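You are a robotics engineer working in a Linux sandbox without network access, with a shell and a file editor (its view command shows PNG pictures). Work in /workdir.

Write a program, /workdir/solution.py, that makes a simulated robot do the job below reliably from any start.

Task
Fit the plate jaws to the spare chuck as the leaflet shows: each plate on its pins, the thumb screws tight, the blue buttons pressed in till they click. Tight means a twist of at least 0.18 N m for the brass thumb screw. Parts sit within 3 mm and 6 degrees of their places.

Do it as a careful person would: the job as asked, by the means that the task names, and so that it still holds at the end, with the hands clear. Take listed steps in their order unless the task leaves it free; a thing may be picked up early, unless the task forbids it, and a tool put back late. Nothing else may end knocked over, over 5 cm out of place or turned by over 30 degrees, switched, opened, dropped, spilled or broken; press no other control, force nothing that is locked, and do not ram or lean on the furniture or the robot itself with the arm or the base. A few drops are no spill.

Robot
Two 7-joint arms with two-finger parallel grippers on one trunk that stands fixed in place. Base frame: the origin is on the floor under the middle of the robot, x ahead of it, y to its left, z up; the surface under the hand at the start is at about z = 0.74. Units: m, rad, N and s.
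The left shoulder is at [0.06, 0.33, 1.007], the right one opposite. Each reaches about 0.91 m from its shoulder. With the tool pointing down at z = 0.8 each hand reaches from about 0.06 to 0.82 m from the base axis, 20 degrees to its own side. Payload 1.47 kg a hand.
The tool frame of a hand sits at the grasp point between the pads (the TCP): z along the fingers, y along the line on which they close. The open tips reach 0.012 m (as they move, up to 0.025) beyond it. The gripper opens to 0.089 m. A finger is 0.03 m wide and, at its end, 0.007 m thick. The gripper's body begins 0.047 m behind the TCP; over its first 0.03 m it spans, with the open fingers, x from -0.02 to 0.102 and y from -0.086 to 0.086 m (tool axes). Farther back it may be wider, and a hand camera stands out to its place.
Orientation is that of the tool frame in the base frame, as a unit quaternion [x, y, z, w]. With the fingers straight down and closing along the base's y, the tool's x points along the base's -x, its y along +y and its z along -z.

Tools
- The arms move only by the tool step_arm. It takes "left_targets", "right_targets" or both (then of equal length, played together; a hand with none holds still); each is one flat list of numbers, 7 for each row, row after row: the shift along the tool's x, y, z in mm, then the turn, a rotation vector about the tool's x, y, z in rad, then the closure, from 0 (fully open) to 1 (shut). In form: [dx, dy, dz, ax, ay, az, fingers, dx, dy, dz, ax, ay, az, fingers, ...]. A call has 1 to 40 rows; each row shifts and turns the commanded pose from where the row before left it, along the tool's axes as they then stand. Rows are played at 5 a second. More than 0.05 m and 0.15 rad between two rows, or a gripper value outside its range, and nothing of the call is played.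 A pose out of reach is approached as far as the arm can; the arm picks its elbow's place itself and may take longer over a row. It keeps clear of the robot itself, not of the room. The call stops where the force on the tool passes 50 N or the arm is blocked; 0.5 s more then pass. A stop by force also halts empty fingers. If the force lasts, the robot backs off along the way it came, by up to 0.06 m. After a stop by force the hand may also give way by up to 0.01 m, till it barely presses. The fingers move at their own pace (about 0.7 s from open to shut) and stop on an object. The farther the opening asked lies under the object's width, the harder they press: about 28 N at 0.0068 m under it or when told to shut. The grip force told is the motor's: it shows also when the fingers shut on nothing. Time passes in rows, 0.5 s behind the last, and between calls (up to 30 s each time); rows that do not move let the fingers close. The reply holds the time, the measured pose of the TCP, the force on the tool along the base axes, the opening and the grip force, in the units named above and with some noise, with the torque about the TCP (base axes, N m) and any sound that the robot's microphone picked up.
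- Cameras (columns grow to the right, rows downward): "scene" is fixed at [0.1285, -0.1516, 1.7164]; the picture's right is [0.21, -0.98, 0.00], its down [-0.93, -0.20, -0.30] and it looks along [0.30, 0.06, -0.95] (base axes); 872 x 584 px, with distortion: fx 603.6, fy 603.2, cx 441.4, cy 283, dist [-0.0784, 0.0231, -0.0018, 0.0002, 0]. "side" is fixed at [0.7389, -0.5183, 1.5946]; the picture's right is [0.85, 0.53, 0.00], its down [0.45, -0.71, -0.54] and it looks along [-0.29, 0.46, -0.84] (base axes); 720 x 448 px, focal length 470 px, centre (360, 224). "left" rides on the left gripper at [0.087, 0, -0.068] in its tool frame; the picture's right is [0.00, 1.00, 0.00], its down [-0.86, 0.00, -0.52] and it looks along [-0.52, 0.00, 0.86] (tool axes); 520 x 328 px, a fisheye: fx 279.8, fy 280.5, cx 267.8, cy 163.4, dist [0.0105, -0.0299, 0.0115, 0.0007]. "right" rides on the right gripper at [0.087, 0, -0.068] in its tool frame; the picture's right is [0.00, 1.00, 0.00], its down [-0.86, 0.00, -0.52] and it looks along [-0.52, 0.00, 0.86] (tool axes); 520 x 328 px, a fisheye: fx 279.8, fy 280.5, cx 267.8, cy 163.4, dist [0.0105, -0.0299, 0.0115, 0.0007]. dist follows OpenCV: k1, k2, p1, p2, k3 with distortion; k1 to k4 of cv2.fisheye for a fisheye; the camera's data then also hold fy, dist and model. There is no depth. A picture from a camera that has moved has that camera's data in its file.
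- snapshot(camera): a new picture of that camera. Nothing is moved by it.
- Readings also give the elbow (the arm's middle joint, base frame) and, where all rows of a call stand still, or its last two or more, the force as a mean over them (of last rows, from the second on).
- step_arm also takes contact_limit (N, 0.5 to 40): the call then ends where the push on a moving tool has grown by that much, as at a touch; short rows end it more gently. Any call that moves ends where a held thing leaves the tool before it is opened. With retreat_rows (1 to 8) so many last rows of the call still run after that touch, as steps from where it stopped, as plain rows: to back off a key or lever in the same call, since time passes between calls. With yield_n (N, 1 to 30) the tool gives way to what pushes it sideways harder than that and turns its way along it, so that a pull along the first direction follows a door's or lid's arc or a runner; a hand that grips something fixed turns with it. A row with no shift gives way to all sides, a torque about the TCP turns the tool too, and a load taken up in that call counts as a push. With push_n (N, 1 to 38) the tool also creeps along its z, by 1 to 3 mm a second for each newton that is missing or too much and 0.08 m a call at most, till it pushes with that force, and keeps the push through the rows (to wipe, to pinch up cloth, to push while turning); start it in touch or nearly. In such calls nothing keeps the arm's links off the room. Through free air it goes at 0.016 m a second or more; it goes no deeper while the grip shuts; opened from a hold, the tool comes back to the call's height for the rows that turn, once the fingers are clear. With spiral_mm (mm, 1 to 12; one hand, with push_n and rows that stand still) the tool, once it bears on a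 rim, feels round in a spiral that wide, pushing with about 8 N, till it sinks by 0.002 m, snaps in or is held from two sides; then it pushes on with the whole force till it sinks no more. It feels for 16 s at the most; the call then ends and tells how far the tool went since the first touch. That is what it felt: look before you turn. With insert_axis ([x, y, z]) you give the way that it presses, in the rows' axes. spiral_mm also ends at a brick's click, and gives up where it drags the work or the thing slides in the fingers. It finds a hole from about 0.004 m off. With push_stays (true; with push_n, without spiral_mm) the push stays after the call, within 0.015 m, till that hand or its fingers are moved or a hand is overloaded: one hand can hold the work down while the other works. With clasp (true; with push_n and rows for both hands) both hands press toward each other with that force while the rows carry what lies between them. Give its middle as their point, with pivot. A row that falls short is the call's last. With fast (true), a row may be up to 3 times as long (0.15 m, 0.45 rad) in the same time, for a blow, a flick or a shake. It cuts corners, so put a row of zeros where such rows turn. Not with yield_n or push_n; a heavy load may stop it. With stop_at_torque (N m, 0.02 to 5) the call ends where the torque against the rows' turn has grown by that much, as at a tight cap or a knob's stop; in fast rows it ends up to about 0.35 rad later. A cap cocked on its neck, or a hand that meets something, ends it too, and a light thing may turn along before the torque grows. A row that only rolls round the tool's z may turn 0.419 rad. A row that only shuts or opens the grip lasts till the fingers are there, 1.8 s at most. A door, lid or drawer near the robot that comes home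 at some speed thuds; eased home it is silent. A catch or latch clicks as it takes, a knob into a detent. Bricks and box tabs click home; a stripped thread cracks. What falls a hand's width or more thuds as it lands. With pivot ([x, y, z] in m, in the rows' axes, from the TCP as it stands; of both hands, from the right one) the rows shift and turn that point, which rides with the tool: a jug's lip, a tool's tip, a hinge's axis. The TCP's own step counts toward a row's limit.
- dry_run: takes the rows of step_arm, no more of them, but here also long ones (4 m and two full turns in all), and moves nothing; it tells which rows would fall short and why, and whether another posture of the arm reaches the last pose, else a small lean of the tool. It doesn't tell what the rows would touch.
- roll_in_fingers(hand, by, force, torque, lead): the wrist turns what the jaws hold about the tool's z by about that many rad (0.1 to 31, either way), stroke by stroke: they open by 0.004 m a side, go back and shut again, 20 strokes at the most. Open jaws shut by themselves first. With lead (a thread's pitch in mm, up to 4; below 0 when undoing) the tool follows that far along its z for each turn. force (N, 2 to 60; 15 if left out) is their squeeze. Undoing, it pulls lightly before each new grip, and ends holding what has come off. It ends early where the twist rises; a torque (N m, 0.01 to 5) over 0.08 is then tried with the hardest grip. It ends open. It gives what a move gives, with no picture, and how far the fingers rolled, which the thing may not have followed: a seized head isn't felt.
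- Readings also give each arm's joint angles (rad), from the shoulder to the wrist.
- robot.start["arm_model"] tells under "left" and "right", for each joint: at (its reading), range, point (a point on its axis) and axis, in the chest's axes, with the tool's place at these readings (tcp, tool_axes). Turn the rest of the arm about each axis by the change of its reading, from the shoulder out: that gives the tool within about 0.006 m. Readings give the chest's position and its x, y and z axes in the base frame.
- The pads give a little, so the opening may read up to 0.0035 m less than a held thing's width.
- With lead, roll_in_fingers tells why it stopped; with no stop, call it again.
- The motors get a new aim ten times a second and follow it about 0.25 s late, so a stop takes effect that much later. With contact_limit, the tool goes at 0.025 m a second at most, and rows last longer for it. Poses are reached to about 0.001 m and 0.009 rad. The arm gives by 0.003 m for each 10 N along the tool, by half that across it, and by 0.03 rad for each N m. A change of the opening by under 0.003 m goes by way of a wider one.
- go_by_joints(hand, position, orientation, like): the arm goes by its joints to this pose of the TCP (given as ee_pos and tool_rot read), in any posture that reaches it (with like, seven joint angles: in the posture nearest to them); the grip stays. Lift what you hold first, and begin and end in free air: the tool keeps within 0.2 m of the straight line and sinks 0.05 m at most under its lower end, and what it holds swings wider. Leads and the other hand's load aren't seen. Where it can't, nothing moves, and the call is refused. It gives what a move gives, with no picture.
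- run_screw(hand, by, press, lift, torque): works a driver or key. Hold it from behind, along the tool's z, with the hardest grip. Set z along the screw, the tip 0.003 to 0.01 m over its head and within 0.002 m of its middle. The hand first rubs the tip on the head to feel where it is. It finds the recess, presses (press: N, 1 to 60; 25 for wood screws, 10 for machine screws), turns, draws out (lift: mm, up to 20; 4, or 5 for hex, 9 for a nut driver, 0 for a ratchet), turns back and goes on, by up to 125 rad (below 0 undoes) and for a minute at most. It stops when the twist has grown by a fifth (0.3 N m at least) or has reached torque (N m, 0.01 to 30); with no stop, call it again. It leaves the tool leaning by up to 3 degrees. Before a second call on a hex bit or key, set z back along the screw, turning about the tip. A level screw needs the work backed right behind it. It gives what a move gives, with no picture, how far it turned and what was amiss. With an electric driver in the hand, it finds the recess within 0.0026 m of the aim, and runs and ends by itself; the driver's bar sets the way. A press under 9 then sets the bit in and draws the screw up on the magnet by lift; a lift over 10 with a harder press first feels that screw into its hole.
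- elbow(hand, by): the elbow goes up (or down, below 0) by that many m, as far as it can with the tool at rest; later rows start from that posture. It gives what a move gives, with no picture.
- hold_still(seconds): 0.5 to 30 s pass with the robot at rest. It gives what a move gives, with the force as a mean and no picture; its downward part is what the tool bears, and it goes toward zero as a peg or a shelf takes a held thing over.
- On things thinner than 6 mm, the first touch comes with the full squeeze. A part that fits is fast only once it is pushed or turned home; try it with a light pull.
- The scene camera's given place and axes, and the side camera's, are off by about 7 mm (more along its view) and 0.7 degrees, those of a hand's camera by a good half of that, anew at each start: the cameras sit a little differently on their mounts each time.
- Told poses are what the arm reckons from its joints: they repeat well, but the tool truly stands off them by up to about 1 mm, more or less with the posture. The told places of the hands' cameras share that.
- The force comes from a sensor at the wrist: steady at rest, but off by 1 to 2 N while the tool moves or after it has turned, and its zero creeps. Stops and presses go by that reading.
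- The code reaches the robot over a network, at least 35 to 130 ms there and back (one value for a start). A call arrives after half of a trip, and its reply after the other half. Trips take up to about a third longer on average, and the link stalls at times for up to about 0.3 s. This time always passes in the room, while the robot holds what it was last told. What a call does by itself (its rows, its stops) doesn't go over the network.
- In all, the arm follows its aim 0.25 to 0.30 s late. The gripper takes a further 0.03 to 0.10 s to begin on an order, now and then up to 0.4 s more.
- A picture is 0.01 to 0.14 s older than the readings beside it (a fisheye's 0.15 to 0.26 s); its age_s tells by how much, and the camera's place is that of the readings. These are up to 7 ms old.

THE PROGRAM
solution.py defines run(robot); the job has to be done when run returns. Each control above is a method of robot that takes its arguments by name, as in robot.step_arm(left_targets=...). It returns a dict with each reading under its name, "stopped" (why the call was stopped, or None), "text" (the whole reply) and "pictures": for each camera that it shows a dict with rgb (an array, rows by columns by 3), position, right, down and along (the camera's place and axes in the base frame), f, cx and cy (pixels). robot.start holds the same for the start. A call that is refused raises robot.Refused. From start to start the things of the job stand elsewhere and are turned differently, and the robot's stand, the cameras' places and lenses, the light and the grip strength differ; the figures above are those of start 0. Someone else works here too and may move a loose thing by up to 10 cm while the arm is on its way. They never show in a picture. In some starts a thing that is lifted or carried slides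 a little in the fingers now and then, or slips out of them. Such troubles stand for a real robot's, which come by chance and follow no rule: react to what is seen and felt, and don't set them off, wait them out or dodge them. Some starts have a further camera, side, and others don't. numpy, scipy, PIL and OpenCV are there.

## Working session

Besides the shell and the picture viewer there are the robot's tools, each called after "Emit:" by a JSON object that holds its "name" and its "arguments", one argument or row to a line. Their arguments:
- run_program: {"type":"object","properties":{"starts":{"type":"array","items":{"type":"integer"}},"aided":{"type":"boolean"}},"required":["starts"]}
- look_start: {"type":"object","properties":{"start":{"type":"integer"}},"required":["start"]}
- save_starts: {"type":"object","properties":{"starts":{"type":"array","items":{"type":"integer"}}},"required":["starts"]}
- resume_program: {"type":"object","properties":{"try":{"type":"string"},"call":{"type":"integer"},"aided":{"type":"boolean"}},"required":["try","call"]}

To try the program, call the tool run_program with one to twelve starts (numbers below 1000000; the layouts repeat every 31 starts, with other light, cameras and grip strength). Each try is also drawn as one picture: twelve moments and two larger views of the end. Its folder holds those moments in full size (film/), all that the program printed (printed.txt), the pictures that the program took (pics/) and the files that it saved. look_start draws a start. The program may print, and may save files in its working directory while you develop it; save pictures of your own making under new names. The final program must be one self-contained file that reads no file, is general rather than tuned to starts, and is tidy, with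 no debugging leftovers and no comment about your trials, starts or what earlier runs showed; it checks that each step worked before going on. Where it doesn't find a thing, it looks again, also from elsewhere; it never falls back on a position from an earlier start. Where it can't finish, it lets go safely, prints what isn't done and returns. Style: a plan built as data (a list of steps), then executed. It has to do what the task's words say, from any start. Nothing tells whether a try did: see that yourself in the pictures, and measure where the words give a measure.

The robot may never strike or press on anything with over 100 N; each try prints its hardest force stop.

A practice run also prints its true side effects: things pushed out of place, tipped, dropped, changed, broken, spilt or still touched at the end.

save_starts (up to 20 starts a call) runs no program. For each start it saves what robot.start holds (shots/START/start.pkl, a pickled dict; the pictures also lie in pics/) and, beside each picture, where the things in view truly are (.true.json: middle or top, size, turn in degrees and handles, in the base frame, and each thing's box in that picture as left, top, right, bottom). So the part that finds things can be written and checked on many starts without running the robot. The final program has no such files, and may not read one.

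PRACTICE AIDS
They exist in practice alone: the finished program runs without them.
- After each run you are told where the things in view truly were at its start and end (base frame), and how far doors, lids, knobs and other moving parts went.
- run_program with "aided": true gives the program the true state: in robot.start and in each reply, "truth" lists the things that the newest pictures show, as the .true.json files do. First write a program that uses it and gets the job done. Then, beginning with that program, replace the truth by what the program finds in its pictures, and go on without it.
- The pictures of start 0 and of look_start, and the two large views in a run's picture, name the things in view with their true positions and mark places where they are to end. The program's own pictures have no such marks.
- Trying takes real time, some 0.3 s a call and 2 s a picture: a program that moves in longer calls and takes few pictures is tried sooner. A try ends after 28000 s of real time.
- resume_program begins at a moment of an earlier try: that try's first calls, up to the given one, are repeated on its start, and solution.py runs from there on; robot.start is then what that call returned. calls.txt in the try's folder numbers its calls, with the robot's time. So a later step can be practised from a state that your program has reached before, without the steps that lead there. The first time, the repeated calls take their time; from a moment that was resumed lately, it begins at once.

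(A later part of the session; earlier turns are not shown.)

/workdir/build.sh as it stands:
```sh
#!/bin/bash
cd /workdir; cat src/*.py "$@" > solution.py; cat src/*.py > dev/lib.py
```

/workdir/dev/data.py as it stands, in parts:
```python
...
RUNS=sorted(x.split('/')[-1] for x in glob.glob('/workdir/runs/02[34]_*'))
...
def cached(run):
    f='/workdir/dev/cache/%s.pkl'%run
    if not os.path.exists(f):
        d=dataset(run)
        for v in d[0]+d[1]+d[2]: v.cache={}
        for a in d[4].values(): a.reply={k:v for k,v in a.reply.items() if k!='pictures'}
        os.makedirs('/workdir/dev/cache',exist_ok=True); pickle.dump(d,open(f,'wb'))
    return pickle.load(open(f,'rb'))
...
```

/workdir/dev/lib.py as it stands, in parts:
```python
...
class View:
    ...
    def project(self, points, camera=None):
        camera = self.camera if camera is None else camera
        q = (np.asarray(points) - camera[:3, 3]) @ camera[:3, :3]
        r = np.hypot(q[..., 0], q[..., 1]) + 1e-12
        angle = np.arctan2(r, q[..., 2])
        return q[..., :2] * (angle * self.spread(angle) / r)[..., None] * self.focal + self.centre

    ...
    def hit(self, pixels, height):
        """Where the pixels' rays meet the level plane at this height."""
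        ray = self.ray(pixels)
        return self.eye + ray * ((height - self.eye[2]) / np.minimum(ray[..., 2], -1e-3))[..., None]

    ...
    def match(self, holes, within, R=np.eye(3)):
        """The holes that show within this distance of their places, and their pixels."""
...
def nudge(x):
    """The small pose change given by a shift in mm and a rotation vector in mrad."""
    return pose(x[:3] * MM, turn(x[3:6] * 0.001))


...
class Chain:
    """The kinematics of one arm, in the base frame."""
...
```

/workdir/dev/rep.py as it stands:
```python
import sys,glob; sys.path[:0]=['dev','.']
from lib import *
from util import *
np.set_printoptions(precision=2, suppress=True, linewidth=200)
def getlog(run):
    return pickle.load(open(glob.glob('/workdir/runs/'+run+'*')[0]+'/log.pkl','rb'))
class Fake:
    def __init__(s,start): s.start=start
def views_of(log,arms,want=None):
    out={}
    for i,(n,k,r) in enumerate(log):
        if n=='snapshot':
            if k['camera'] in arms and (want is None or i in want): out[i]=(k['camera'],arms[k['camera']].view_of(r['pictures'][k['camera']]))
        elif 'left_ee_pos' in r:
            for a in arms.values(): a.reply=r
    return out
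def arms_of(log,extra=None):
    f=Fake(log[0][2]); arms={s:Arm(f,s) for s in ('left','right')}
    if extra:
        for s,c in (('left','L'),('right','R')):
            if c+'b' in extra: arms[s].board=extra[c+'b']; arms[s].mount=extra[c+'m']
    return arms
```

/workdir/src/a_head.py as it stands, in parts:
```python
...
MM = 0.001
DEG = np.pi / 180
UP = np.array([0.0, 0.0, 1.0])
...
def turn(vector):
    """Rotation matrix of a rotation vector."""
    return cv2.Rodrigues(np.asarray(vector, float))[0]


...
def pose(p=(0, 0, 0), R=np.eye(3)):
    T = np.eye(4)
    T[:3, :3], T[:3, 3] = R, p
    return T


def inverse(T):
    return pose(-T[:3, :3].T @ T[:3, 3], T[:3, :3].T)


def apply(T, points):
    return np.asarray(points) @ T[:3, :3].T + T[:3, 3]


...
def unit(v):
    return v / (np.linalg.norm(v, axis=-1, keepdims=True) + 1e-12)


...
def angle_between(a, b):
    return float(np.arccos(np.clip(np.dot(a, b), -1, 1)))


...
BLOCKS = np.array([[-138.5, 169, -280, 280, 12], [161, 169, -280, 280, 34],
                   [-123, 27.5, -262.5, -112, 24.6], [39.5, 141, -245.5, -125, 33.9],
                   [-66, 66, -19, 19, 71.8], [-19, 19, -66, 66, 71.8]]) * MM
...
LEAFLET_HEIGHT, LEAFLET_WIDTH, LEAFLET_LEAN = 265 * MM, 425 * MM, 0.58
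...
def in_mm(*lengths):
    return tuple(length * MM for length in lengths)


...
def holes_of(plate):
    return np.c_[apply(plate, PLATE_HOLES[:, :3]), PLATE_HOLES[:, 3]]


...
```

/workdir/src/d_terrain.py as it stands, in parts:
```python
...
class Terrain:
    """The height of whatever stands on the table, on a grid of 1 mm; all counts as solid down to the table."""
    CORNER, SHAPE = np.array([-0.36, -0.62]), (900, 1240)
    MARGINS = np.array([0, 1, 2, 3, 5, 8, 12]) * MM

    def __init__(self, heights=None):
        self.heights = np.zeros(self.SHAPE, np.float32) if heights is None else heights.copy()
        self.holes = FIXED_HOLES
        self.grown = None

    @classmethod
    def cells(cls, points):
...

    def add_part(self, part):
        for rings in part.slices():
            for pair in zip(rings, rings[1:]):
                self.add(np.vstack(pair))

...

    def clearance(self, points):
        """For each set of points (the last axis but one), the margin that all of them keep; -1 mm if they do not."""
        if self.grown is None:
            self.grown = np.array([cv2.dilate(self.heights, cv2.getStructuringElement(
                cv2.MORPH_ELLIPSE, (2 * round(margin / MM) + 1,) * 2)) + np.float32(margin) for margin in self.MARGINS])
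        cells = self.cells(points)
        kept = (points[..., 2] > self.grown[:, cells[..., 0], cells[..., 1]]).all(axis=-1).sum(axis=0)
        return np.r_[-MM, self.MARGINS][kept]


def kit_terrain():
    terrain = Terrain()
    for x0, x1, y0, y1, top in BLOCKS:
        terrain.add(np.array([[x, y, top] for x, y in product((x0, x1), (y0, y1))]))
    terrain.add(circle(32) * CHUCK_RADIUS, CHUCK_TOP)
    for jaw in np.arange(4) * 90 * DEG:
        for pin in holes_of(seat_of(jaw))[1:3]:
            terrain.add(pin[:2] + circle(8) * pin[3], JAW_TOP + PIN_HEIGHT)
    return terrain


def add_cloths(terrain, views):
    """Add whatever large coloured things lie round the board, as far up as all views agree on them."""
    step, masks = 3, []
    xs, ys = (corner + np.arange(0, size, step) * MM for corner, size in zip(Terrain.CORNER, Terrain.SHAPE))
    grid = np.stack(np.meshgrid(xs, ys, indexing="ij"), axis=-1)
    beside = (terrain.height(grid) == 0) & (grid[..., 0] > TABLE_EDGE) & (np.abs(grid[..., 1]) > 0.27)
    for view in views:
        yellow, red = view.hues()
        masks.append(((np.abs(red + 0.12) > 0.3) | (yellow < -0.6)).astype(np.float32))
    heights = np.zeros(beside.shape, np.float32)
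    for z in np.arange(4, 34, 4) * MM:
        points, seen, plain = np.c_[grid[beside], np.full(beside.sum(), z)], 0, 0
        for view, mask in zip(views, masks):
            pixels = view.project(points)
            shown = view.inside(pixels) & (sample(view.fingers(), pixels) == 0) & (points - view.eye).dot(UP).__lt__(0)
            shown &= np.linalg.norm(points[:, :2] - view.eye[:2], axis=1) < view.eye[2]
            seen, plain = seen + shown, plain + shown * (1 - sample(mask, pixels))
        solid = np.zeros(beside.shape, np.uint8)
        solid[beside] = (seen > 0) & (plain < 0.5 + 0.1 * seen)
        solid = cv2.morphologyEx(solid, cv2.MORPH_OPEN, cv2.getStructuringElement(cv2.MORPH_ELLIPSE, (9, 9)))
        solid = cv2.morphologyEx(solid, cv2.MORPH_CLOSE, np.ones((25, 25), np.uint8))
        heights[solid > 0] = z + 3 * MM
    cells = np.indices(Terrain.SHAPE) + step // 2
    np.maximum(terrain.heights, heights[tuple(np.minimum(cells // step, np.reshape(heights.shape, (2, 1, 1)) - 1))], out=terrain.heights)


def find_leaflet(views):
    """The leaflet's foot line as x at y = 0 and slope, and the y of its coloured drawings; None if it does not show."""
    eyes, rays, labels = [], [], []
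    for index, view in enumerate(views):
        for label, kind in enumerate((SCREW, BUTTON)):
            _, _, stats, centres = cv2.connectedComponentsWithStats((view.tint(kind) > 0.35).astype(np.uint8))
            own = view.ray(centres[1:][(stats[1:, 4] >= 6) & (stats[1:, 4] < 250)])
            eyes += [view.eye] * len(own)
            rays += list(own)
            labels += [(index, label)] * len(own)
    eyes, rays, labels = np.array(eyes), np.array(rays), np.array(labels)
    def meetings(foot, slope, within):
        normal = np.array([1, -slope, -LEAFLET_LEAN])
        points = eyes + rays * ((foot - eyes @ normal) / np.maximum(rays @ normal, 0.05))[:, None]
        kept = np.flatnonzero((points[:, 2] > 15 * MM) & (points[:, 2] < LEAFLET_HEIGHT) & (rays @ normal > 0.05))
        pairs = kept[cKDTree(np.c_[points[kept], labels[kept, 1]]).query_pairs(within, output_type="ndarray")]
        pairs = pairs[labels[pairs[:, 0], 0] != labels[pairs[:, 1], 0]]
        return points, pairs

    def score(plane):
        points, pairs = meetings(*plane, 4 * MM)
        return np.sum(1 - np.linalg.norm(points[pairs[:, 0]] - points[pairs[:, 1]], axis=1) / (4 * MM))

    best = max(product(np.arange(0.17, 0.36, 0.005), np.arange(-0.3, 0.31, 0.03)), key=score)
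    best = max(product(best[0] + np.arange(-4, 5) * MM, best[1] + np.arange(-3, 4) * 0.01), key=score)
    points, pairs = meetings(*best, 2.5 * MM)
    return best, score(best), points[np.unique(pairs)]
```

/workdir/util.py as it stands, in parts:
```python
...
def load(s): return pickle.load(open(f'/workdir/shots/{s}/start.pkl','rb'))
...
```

View /workdir/v/a.png

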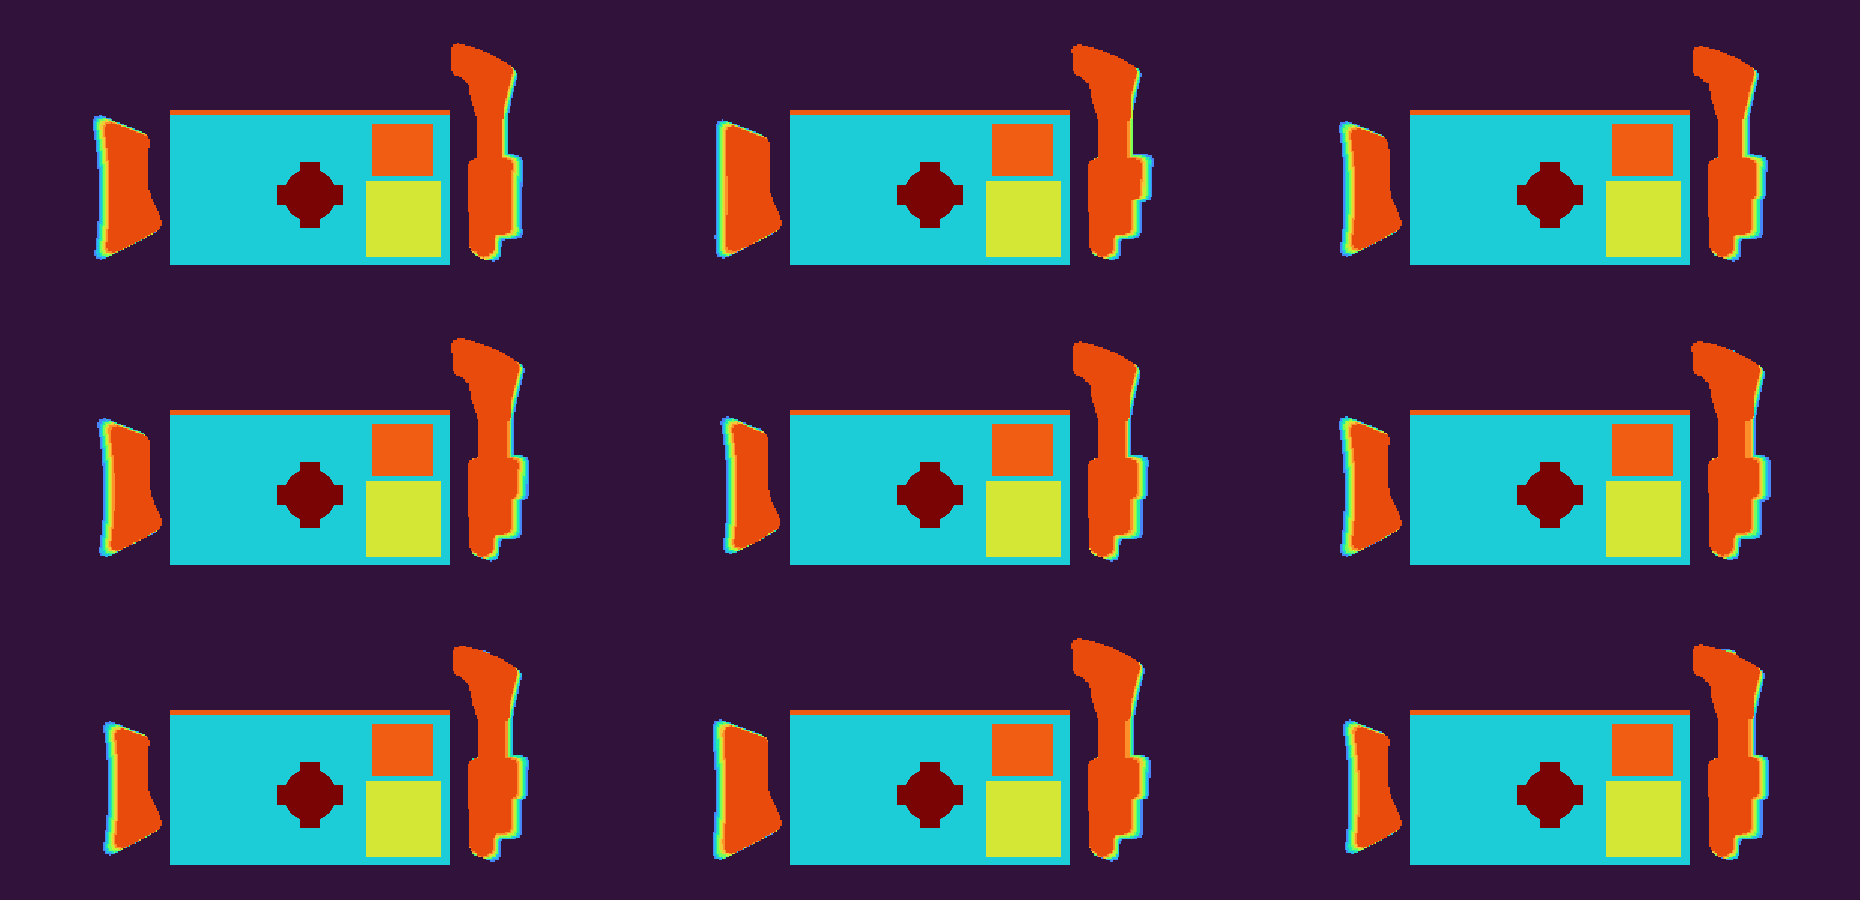

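View /workdir/v/b.png

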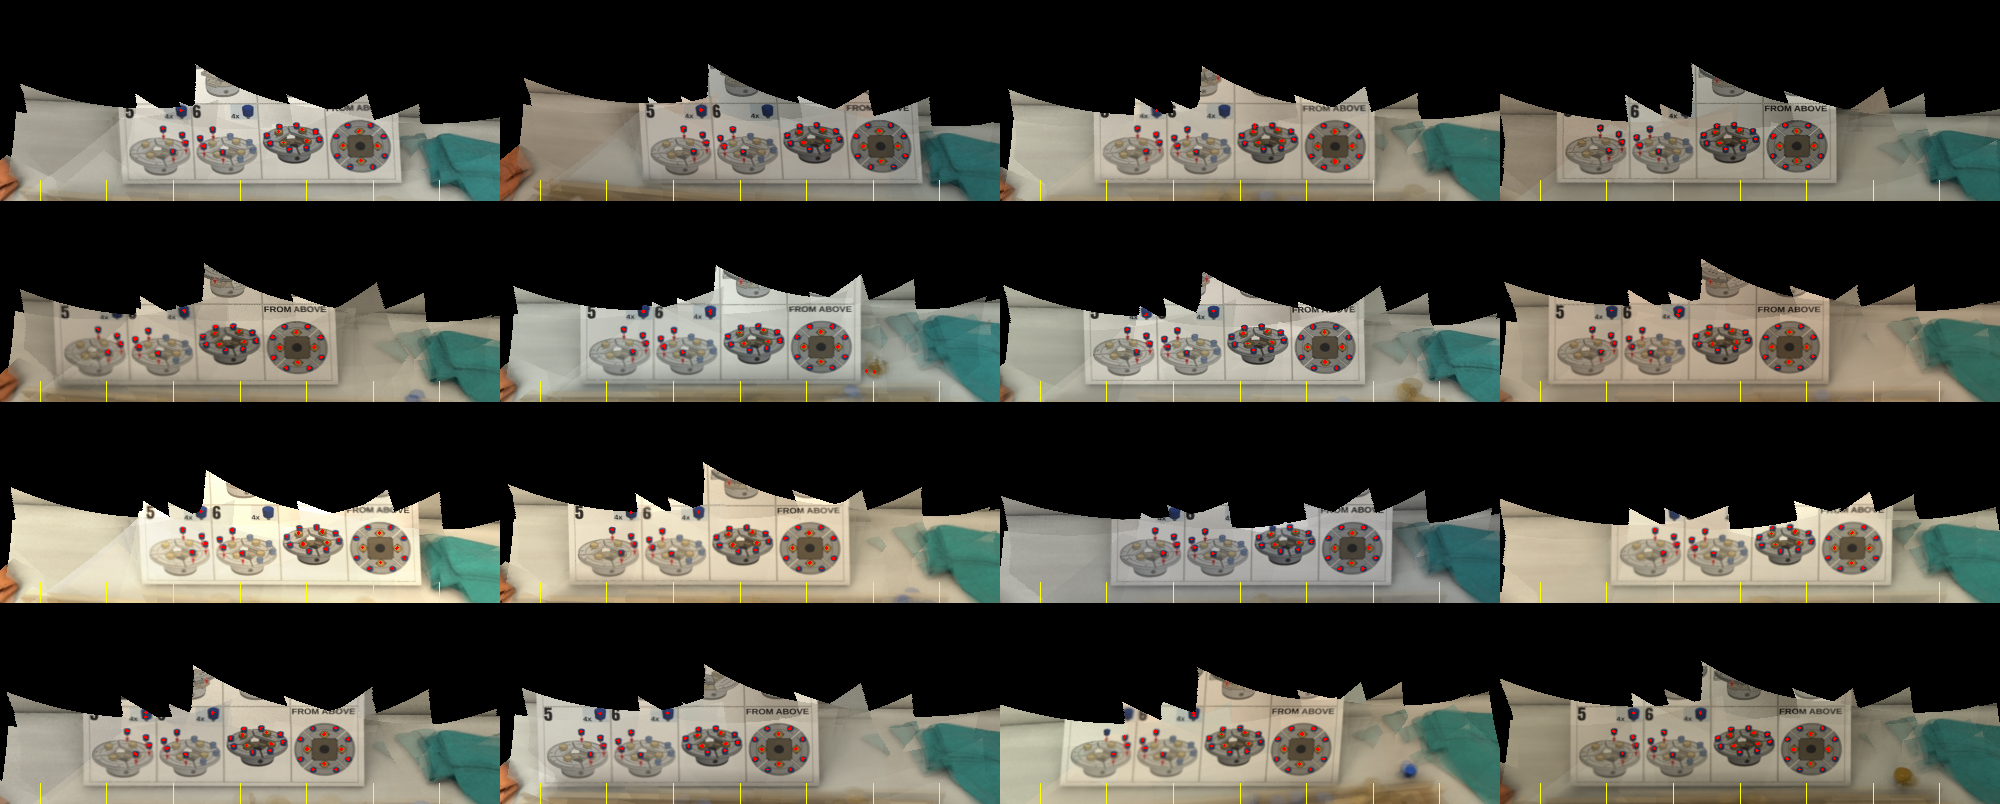

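```bash
cd /workdir && python3 - <<'EOF'
import sys; sys.path[:0]=['dev','.']
from rep import *
st=load(0); c=Chain(st,'right')
print(np.round(apply(inverse(c.tool),c.points)*1e3)); print(c.limits)
EOF
python3 - <<'EOF'
p='/workdir/src/d_terrain.py'; s=open(p).read()
s=s.replace(" & (points - view.eye).dot(UP).__lt__(0)","")
a=s.index("    cells = np.indices(Terrain.SHAPE) + step // 2"); b=s.index("    eyes, rays, labels = [], [], []")
s=s[:a]+'''    cells = (np.indices(Terrain.SHAPE) + step // 2) // step
    terrain.lift(np.pad(heights, (0, 1))[cells[0], cells[1]])


def add_leaflet(terrain, views):
    """Add the leaning leaflet: it lies in the plane where the views of its coloured drawings meet."""
'''+s[b:]
s=s.replace('''    points, pairs = meetings(*best, 2.5 * MM)
    return best, score(best), points[np.unique(pairs)]
''','''    (foot, slope), ends = (BLOCKS[0, 1] + 20 * MM, 0), (-1, 1)
    if score(best) > 40:
        (foot, slope), (points, pairs) = best, meetings(*best, 2.5 * MM)
        drawings = points[np.unique(pairs)]
        first = np.quantile(drawings[:, 1] + slope * (drawings[:, 0] - foot), 0.02) - 29 * MM
        ends = (first, first + LEAFLET_WIDTH)
    x, y = np.indices(Terrain.SHAPE) * MM + Terrain.CORNER[:, None, None]
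    along = y + slope * (x - foot)
    terrain.lift(np.clip((x - foot - slope * y + 3 * MM) / LEAFLET_LEAN, 0, LEAFLET_HEIGHT)
                 * ((along > ends[0]) & (along < ends[1])))
''').replace("(points[:, 2] > 15 * MM)","(points[:, 2] > 40 * MM)")
s=s.replace('''    def add_part(self, part):''','''    def lift(self, heights):
        np.maximum(self.heights, heights, out=self.heights, casting="unsafe")
        self.grown = {}

    def add_part(self, part):''').replace("self.grown = None","self.grown = {}")
a=s.index("    def clearance"); b=s.index("def kit_terrain")
s=s[:a]+'''    def over(self, points, margin):
        """How far each point is over the terrain grown by this margin on all sides."""
        if margin not in self.grown:
            disc = cv2.getStructuringElement(cv2.MORPH_ELLIPSE, (2 * round(margin / MM) + 1,) * 2)
            self.grown[margin] = cv2.dilate(self.heights, disc) + np.float32(margin)
        cells = self.cells(points)
        return points[..., 2] - self.grown[margin][cells[..., 0], cells[..., 1]]

    def clearance(self, poses, *bodies):
        """For each pose of the hand, the widest margin that the points of these bodies keep; 0 if none."""
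        result, free = np.zeros(len(poses)), np.arange(len(poses))
        for margin in self.MARGINS:
            for points in bodies:
                free = free[np.concatenate([
                    self.over(points @ np.swapaxes(poses[some, :3, :3], 1, 2) + poses[some, None, :3, 3], margin).min(axis=1) > 0
                    for some in np.array_split(free, 1 + len(free) // 500)])]
            result[free] = margin
        return result


'''+s[b:]
s=s.replace("MARGINS = np.array([0, 1, 2, 3, 5, 8, 12]) * MM","MARGINS = in_mm(1, 2, 3, 5, 8)")
open(p,'w').write(s)
EOF
cat > src/f_plates.py <<'EOF'
# ---------------------------------------------------------------- finding plates

def fit_plate(views, guess, within=4 * MM):
    """The pose of the plate whose holes show near this guess, or None."""
    for within in (within, 1.5 * MM):
        matches = [(view, *view.match(holes_of(guess), within, guess[:3, :3])) for view in views]
        matches = [match for match in matches if len(match[1]) >= 2]
        shown = {hole for _, kept, _ in matches for hole in kept}
        if len(shown) < 3 or not shown & {3, 4}:
            return None

        def misses(x):
            holes = holes_of(guess @ nudge(x))[:, :3]
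            return np.concatenate([(view.project(holes[kept]) - pixels).ravel() for view, kept, pixels in matches]
                                  + [x[3:5] * 0.01])

        fit = least_squares(misses, np.zeros(6), loss="soft_l1", f_scale=0.3)
        guess = guess @ nudge(fit.x)
    return guess if np.quantile(np.abs(fit.fun), 0.7) < 1.0 else None


def plate_guesses(view):
    """Level poses that put a plate's holes on dots of the picture."""
    guesses = []
    for height in in_mm(12, 22, 30, 42, 60, 82):
        dots = view.hit(view.dots(), height)
        tree = cKDTree(dots)
        for i, j in tree.query_pairs(29 * MM):
            middle, along = (dots[i] + dots[j]) / 2, dots[j] - dots[i]
            if np.linalg.norm(along) > 22 * MM and tree.query(middle)[0] < 2 * MM:
                for side in (-1, 1):
                    guess = pose(middle, turn((np.arctan2(along[1], along[0]) + side * np.pi / 2) * UP))
                    misses = tree.query(holes_of(guess)[:, :3])[0]
                    if misses[3:].min() < 7 * MM:
                        guesses.append((np.minimum(misses, 7 * MM).sum(), guess, view))
    return guesses


def find_plates(views):
    found = []
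    for _, guess, view in sorted((guess for view in views for guess in plate_guesses(view)), key=lambda g: g[0]):
        sight = unit(guess[:3, 3] - view.eye)
        if all(np.linalg.norm(np.cross(sight, plate[:3, 3] - view.eye)) > 15 * MM for plate in found):
            plate = fit_plate([view], guess, 7 * MM)
            if plate is not None and plate[2, 2] > 0.7 and -10 * MM < plate[2, 3] < 120 * MM:
                better = fit_plate(views, plate, 5 * MM)
                found.append(plate if better is None else better)
    return found


def register(view, holes):
    """Correct a view's poses by the known holes that it shows; gives how many those are."""
    for within in (3 * MM, 1.5 * MM):
        kept, pixels = view.match(holes, within)
        if len(kept) < 2:
            return 0

        def change(x):
            about = pose(view.tool[:3, 3])
            return about @ nudge(x) @ inverse(about)

        def misses(x):
            return np.r_[(view.project(holes[kept, :3], change(x) @ view.camera) - pixels).ravel(), x[:3] * 0.15, x[3:] * 0.06]

        correction = change(least_squares(misses, np.zeros(6), loss="soft_l1", f_scale=0.3).x)
        view.camera, view.tool = correction @ view.camera, correction @ view.tool
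    return len(kept)


EOF
./build.sh; cd dev; cat > t15.py <<'EOF'
from data import *
import time
for run in RUNS:
    right,close,left,T,arms=cached(run); VV=right+left
    t=time.time(); F=find_plates(VV)
    print(run,'%.1f'%(time.time()-t),*[np.r_[p[:3,3]*1e3,angle_between(p[:3,2],UP)/DEG].round(1) for p in sorted(F,key=lambda p:p[0,3]+p[1,3])])
EOF
python3 t15.py
```

```text
[[ 342.  -11.   33.]
 [ 342.  -11.   33.]
 [ 433. -182. -187.]
 [ 388. -175. -212.]
 [  67.  -37. -247.]
 [  67.  -37. -247.]
 [   0.   -0. -150.]]
[[-3.05  3.05]
 [-2.02  2.06]
 [-3.05  3.05]
 [-0.05  3.16]
 [-3.05  3.05]
 [-1.66  3.11]
 [-3.05  3.05]]
023_start0 0.9 [-62.1 157.8  29.9   0.3] [-62.4 250.8  29.6   0.5] [ 85.8 158.   29.7   0.3] [ 85.6 251.2  29.6   0.2]
023_start2 0.9 [-61.9 157.8  29.7   0.8] [-62.1 251.   29.5   0.4] [ 86.  158.   30.1   1.3] [ 86.1 251.2  29.8   0.4]
023_start35 0.9 [-62.1 157.9  29.6   0.8] [-62.5 251.   29.2   0.3] [ 86.1 158.2  29.8   0.3] [ 85.9 251.4  29.3   0.6]
023_start6 0.9 [-61.7 157.8  29.8   0.8] [-61.8 250.4  30.1   0.6] [ 86.1 157.7  30.3   0.8] [ 86.  250.5  30.5   0.2]
024_start103 0.9 [-61.7 158.9  28.6   0.9] [-62.  252.6  28.5   1.4] [ 86.6 159.3  29.2   0.8] [ 86.  252.7  29.1   1. ]
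024_start143 0.9 [-62.  157.7  29.8   0.7] [-62.2 250.8  29.7   1. ] [ 85.9 158.   30.2   0.7] [ 85.8 251.1  29.9   0.3]
024_start175 0.8 [-61.7 157.6  30.1   0.2] [-62.1 250.4  29.7   0.1] [ 86.1 157.9  30.    0.4] [ 85.9 250.8  29.9   0.5]
024_start207 0.8 [-61.9 157.7  29.9   0.7] [-62.1 250.8  29.6   0.6] [ 86.1 158.   30.2   0.3] [ 86.2 251.2  29.3   0.4]
024_start242 0.9 [-62.  157.8  30.    0.8] [-62.2 250.6  29.8   0.9] [ 85.8 158.   30.1   0.6] [ 85.7 251.1  28.9   1.4]
024_start275 0.8 [-62.  157.7  29.8   0.7] [-62.5 250.9  28.8   0.1] [ 86.1 158.   30.3   0.8] [ 86.  251.2  29.8   0.3]
024_start293 0.8 [-62.3 157.8  29.8   0.5] [-62.6 251.   29.5   0.3] [ 85.8 158.2  29.9   0.4] [ 85.6 251.5  29.3   0.5]
024_start324 0.9 [-62.1 157.9  29.5   0.4] [-62.3 251.   29.3   0.3] [ 86.1 158.1  29.9   1.2] [ 86.1 251.3  29.7   1. ]
024_start363 0.9 [-62.  158.1  29.8   0.7] [-62.3 251.2  29.5   0.5] [ 86.2 158.3  30.2   0.4] [ 86.2 251.4  29.9   0.6]
024_start38 1.0 [60.7  4.9 61.8  1.6] [-61.9 157.6  29.8   1.4] [-62.  250.4  29.6   0.4] [ 86.1 157.9  30.3   0.3] [ 85.8 250.8  30.2   0.5]
024_start402 0.8 [-62.1 157.6  29.4   0.7] [-62.2 250.6  29.6   0.1] [ 86.  157.8  29.7   0.9] [ 85.9 251.   29.3   0.1]
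024_start71 0.9 [-61.9 157.8  29.7   1.4] [-62.1 250.8  29.8   0.2] [ 86.2 157.9  29.9   0.5] [ 86.1 251.1  29.8   0.5]
```

```bash
cd /workdir && ls && ls src dev && wc -l src/*.py
```

```text
build.sh
dev
pics
runs
shots
solution.py
src
start0
util.py
v
dev:
ba.py
base.py
cache
cam.py
data.py
draw.py
e1.py
e10.py
e2.py
e3.py
e4.py
e5.py
e6.py
e7.py
e8.py
e9.py
fits.py
fix0.npy
fix0L.npy
kin.py
lib.py
mkstate.py
pics.py
planeview.py
rec.py
rep.py
state.py
t1.py
t10.py
t11.py
t12.py
t13.py
t14.py
t15.py
t2.py
t3.py
t4.py
t5.py
t6.py
t7.py
t8.py
t9.py
t9h.py

src:
a_head.py
b_view.py
c_arm.py
d_terrain.py
e_parts.py
f_plates.py
  216 src/a_head.py
  196 src/b_view.py
  193 src/c_arm.py
  140 src/d_terrain.py
  197 src/e_parts.py
   69 src/f_plates.py
 1011 total
```

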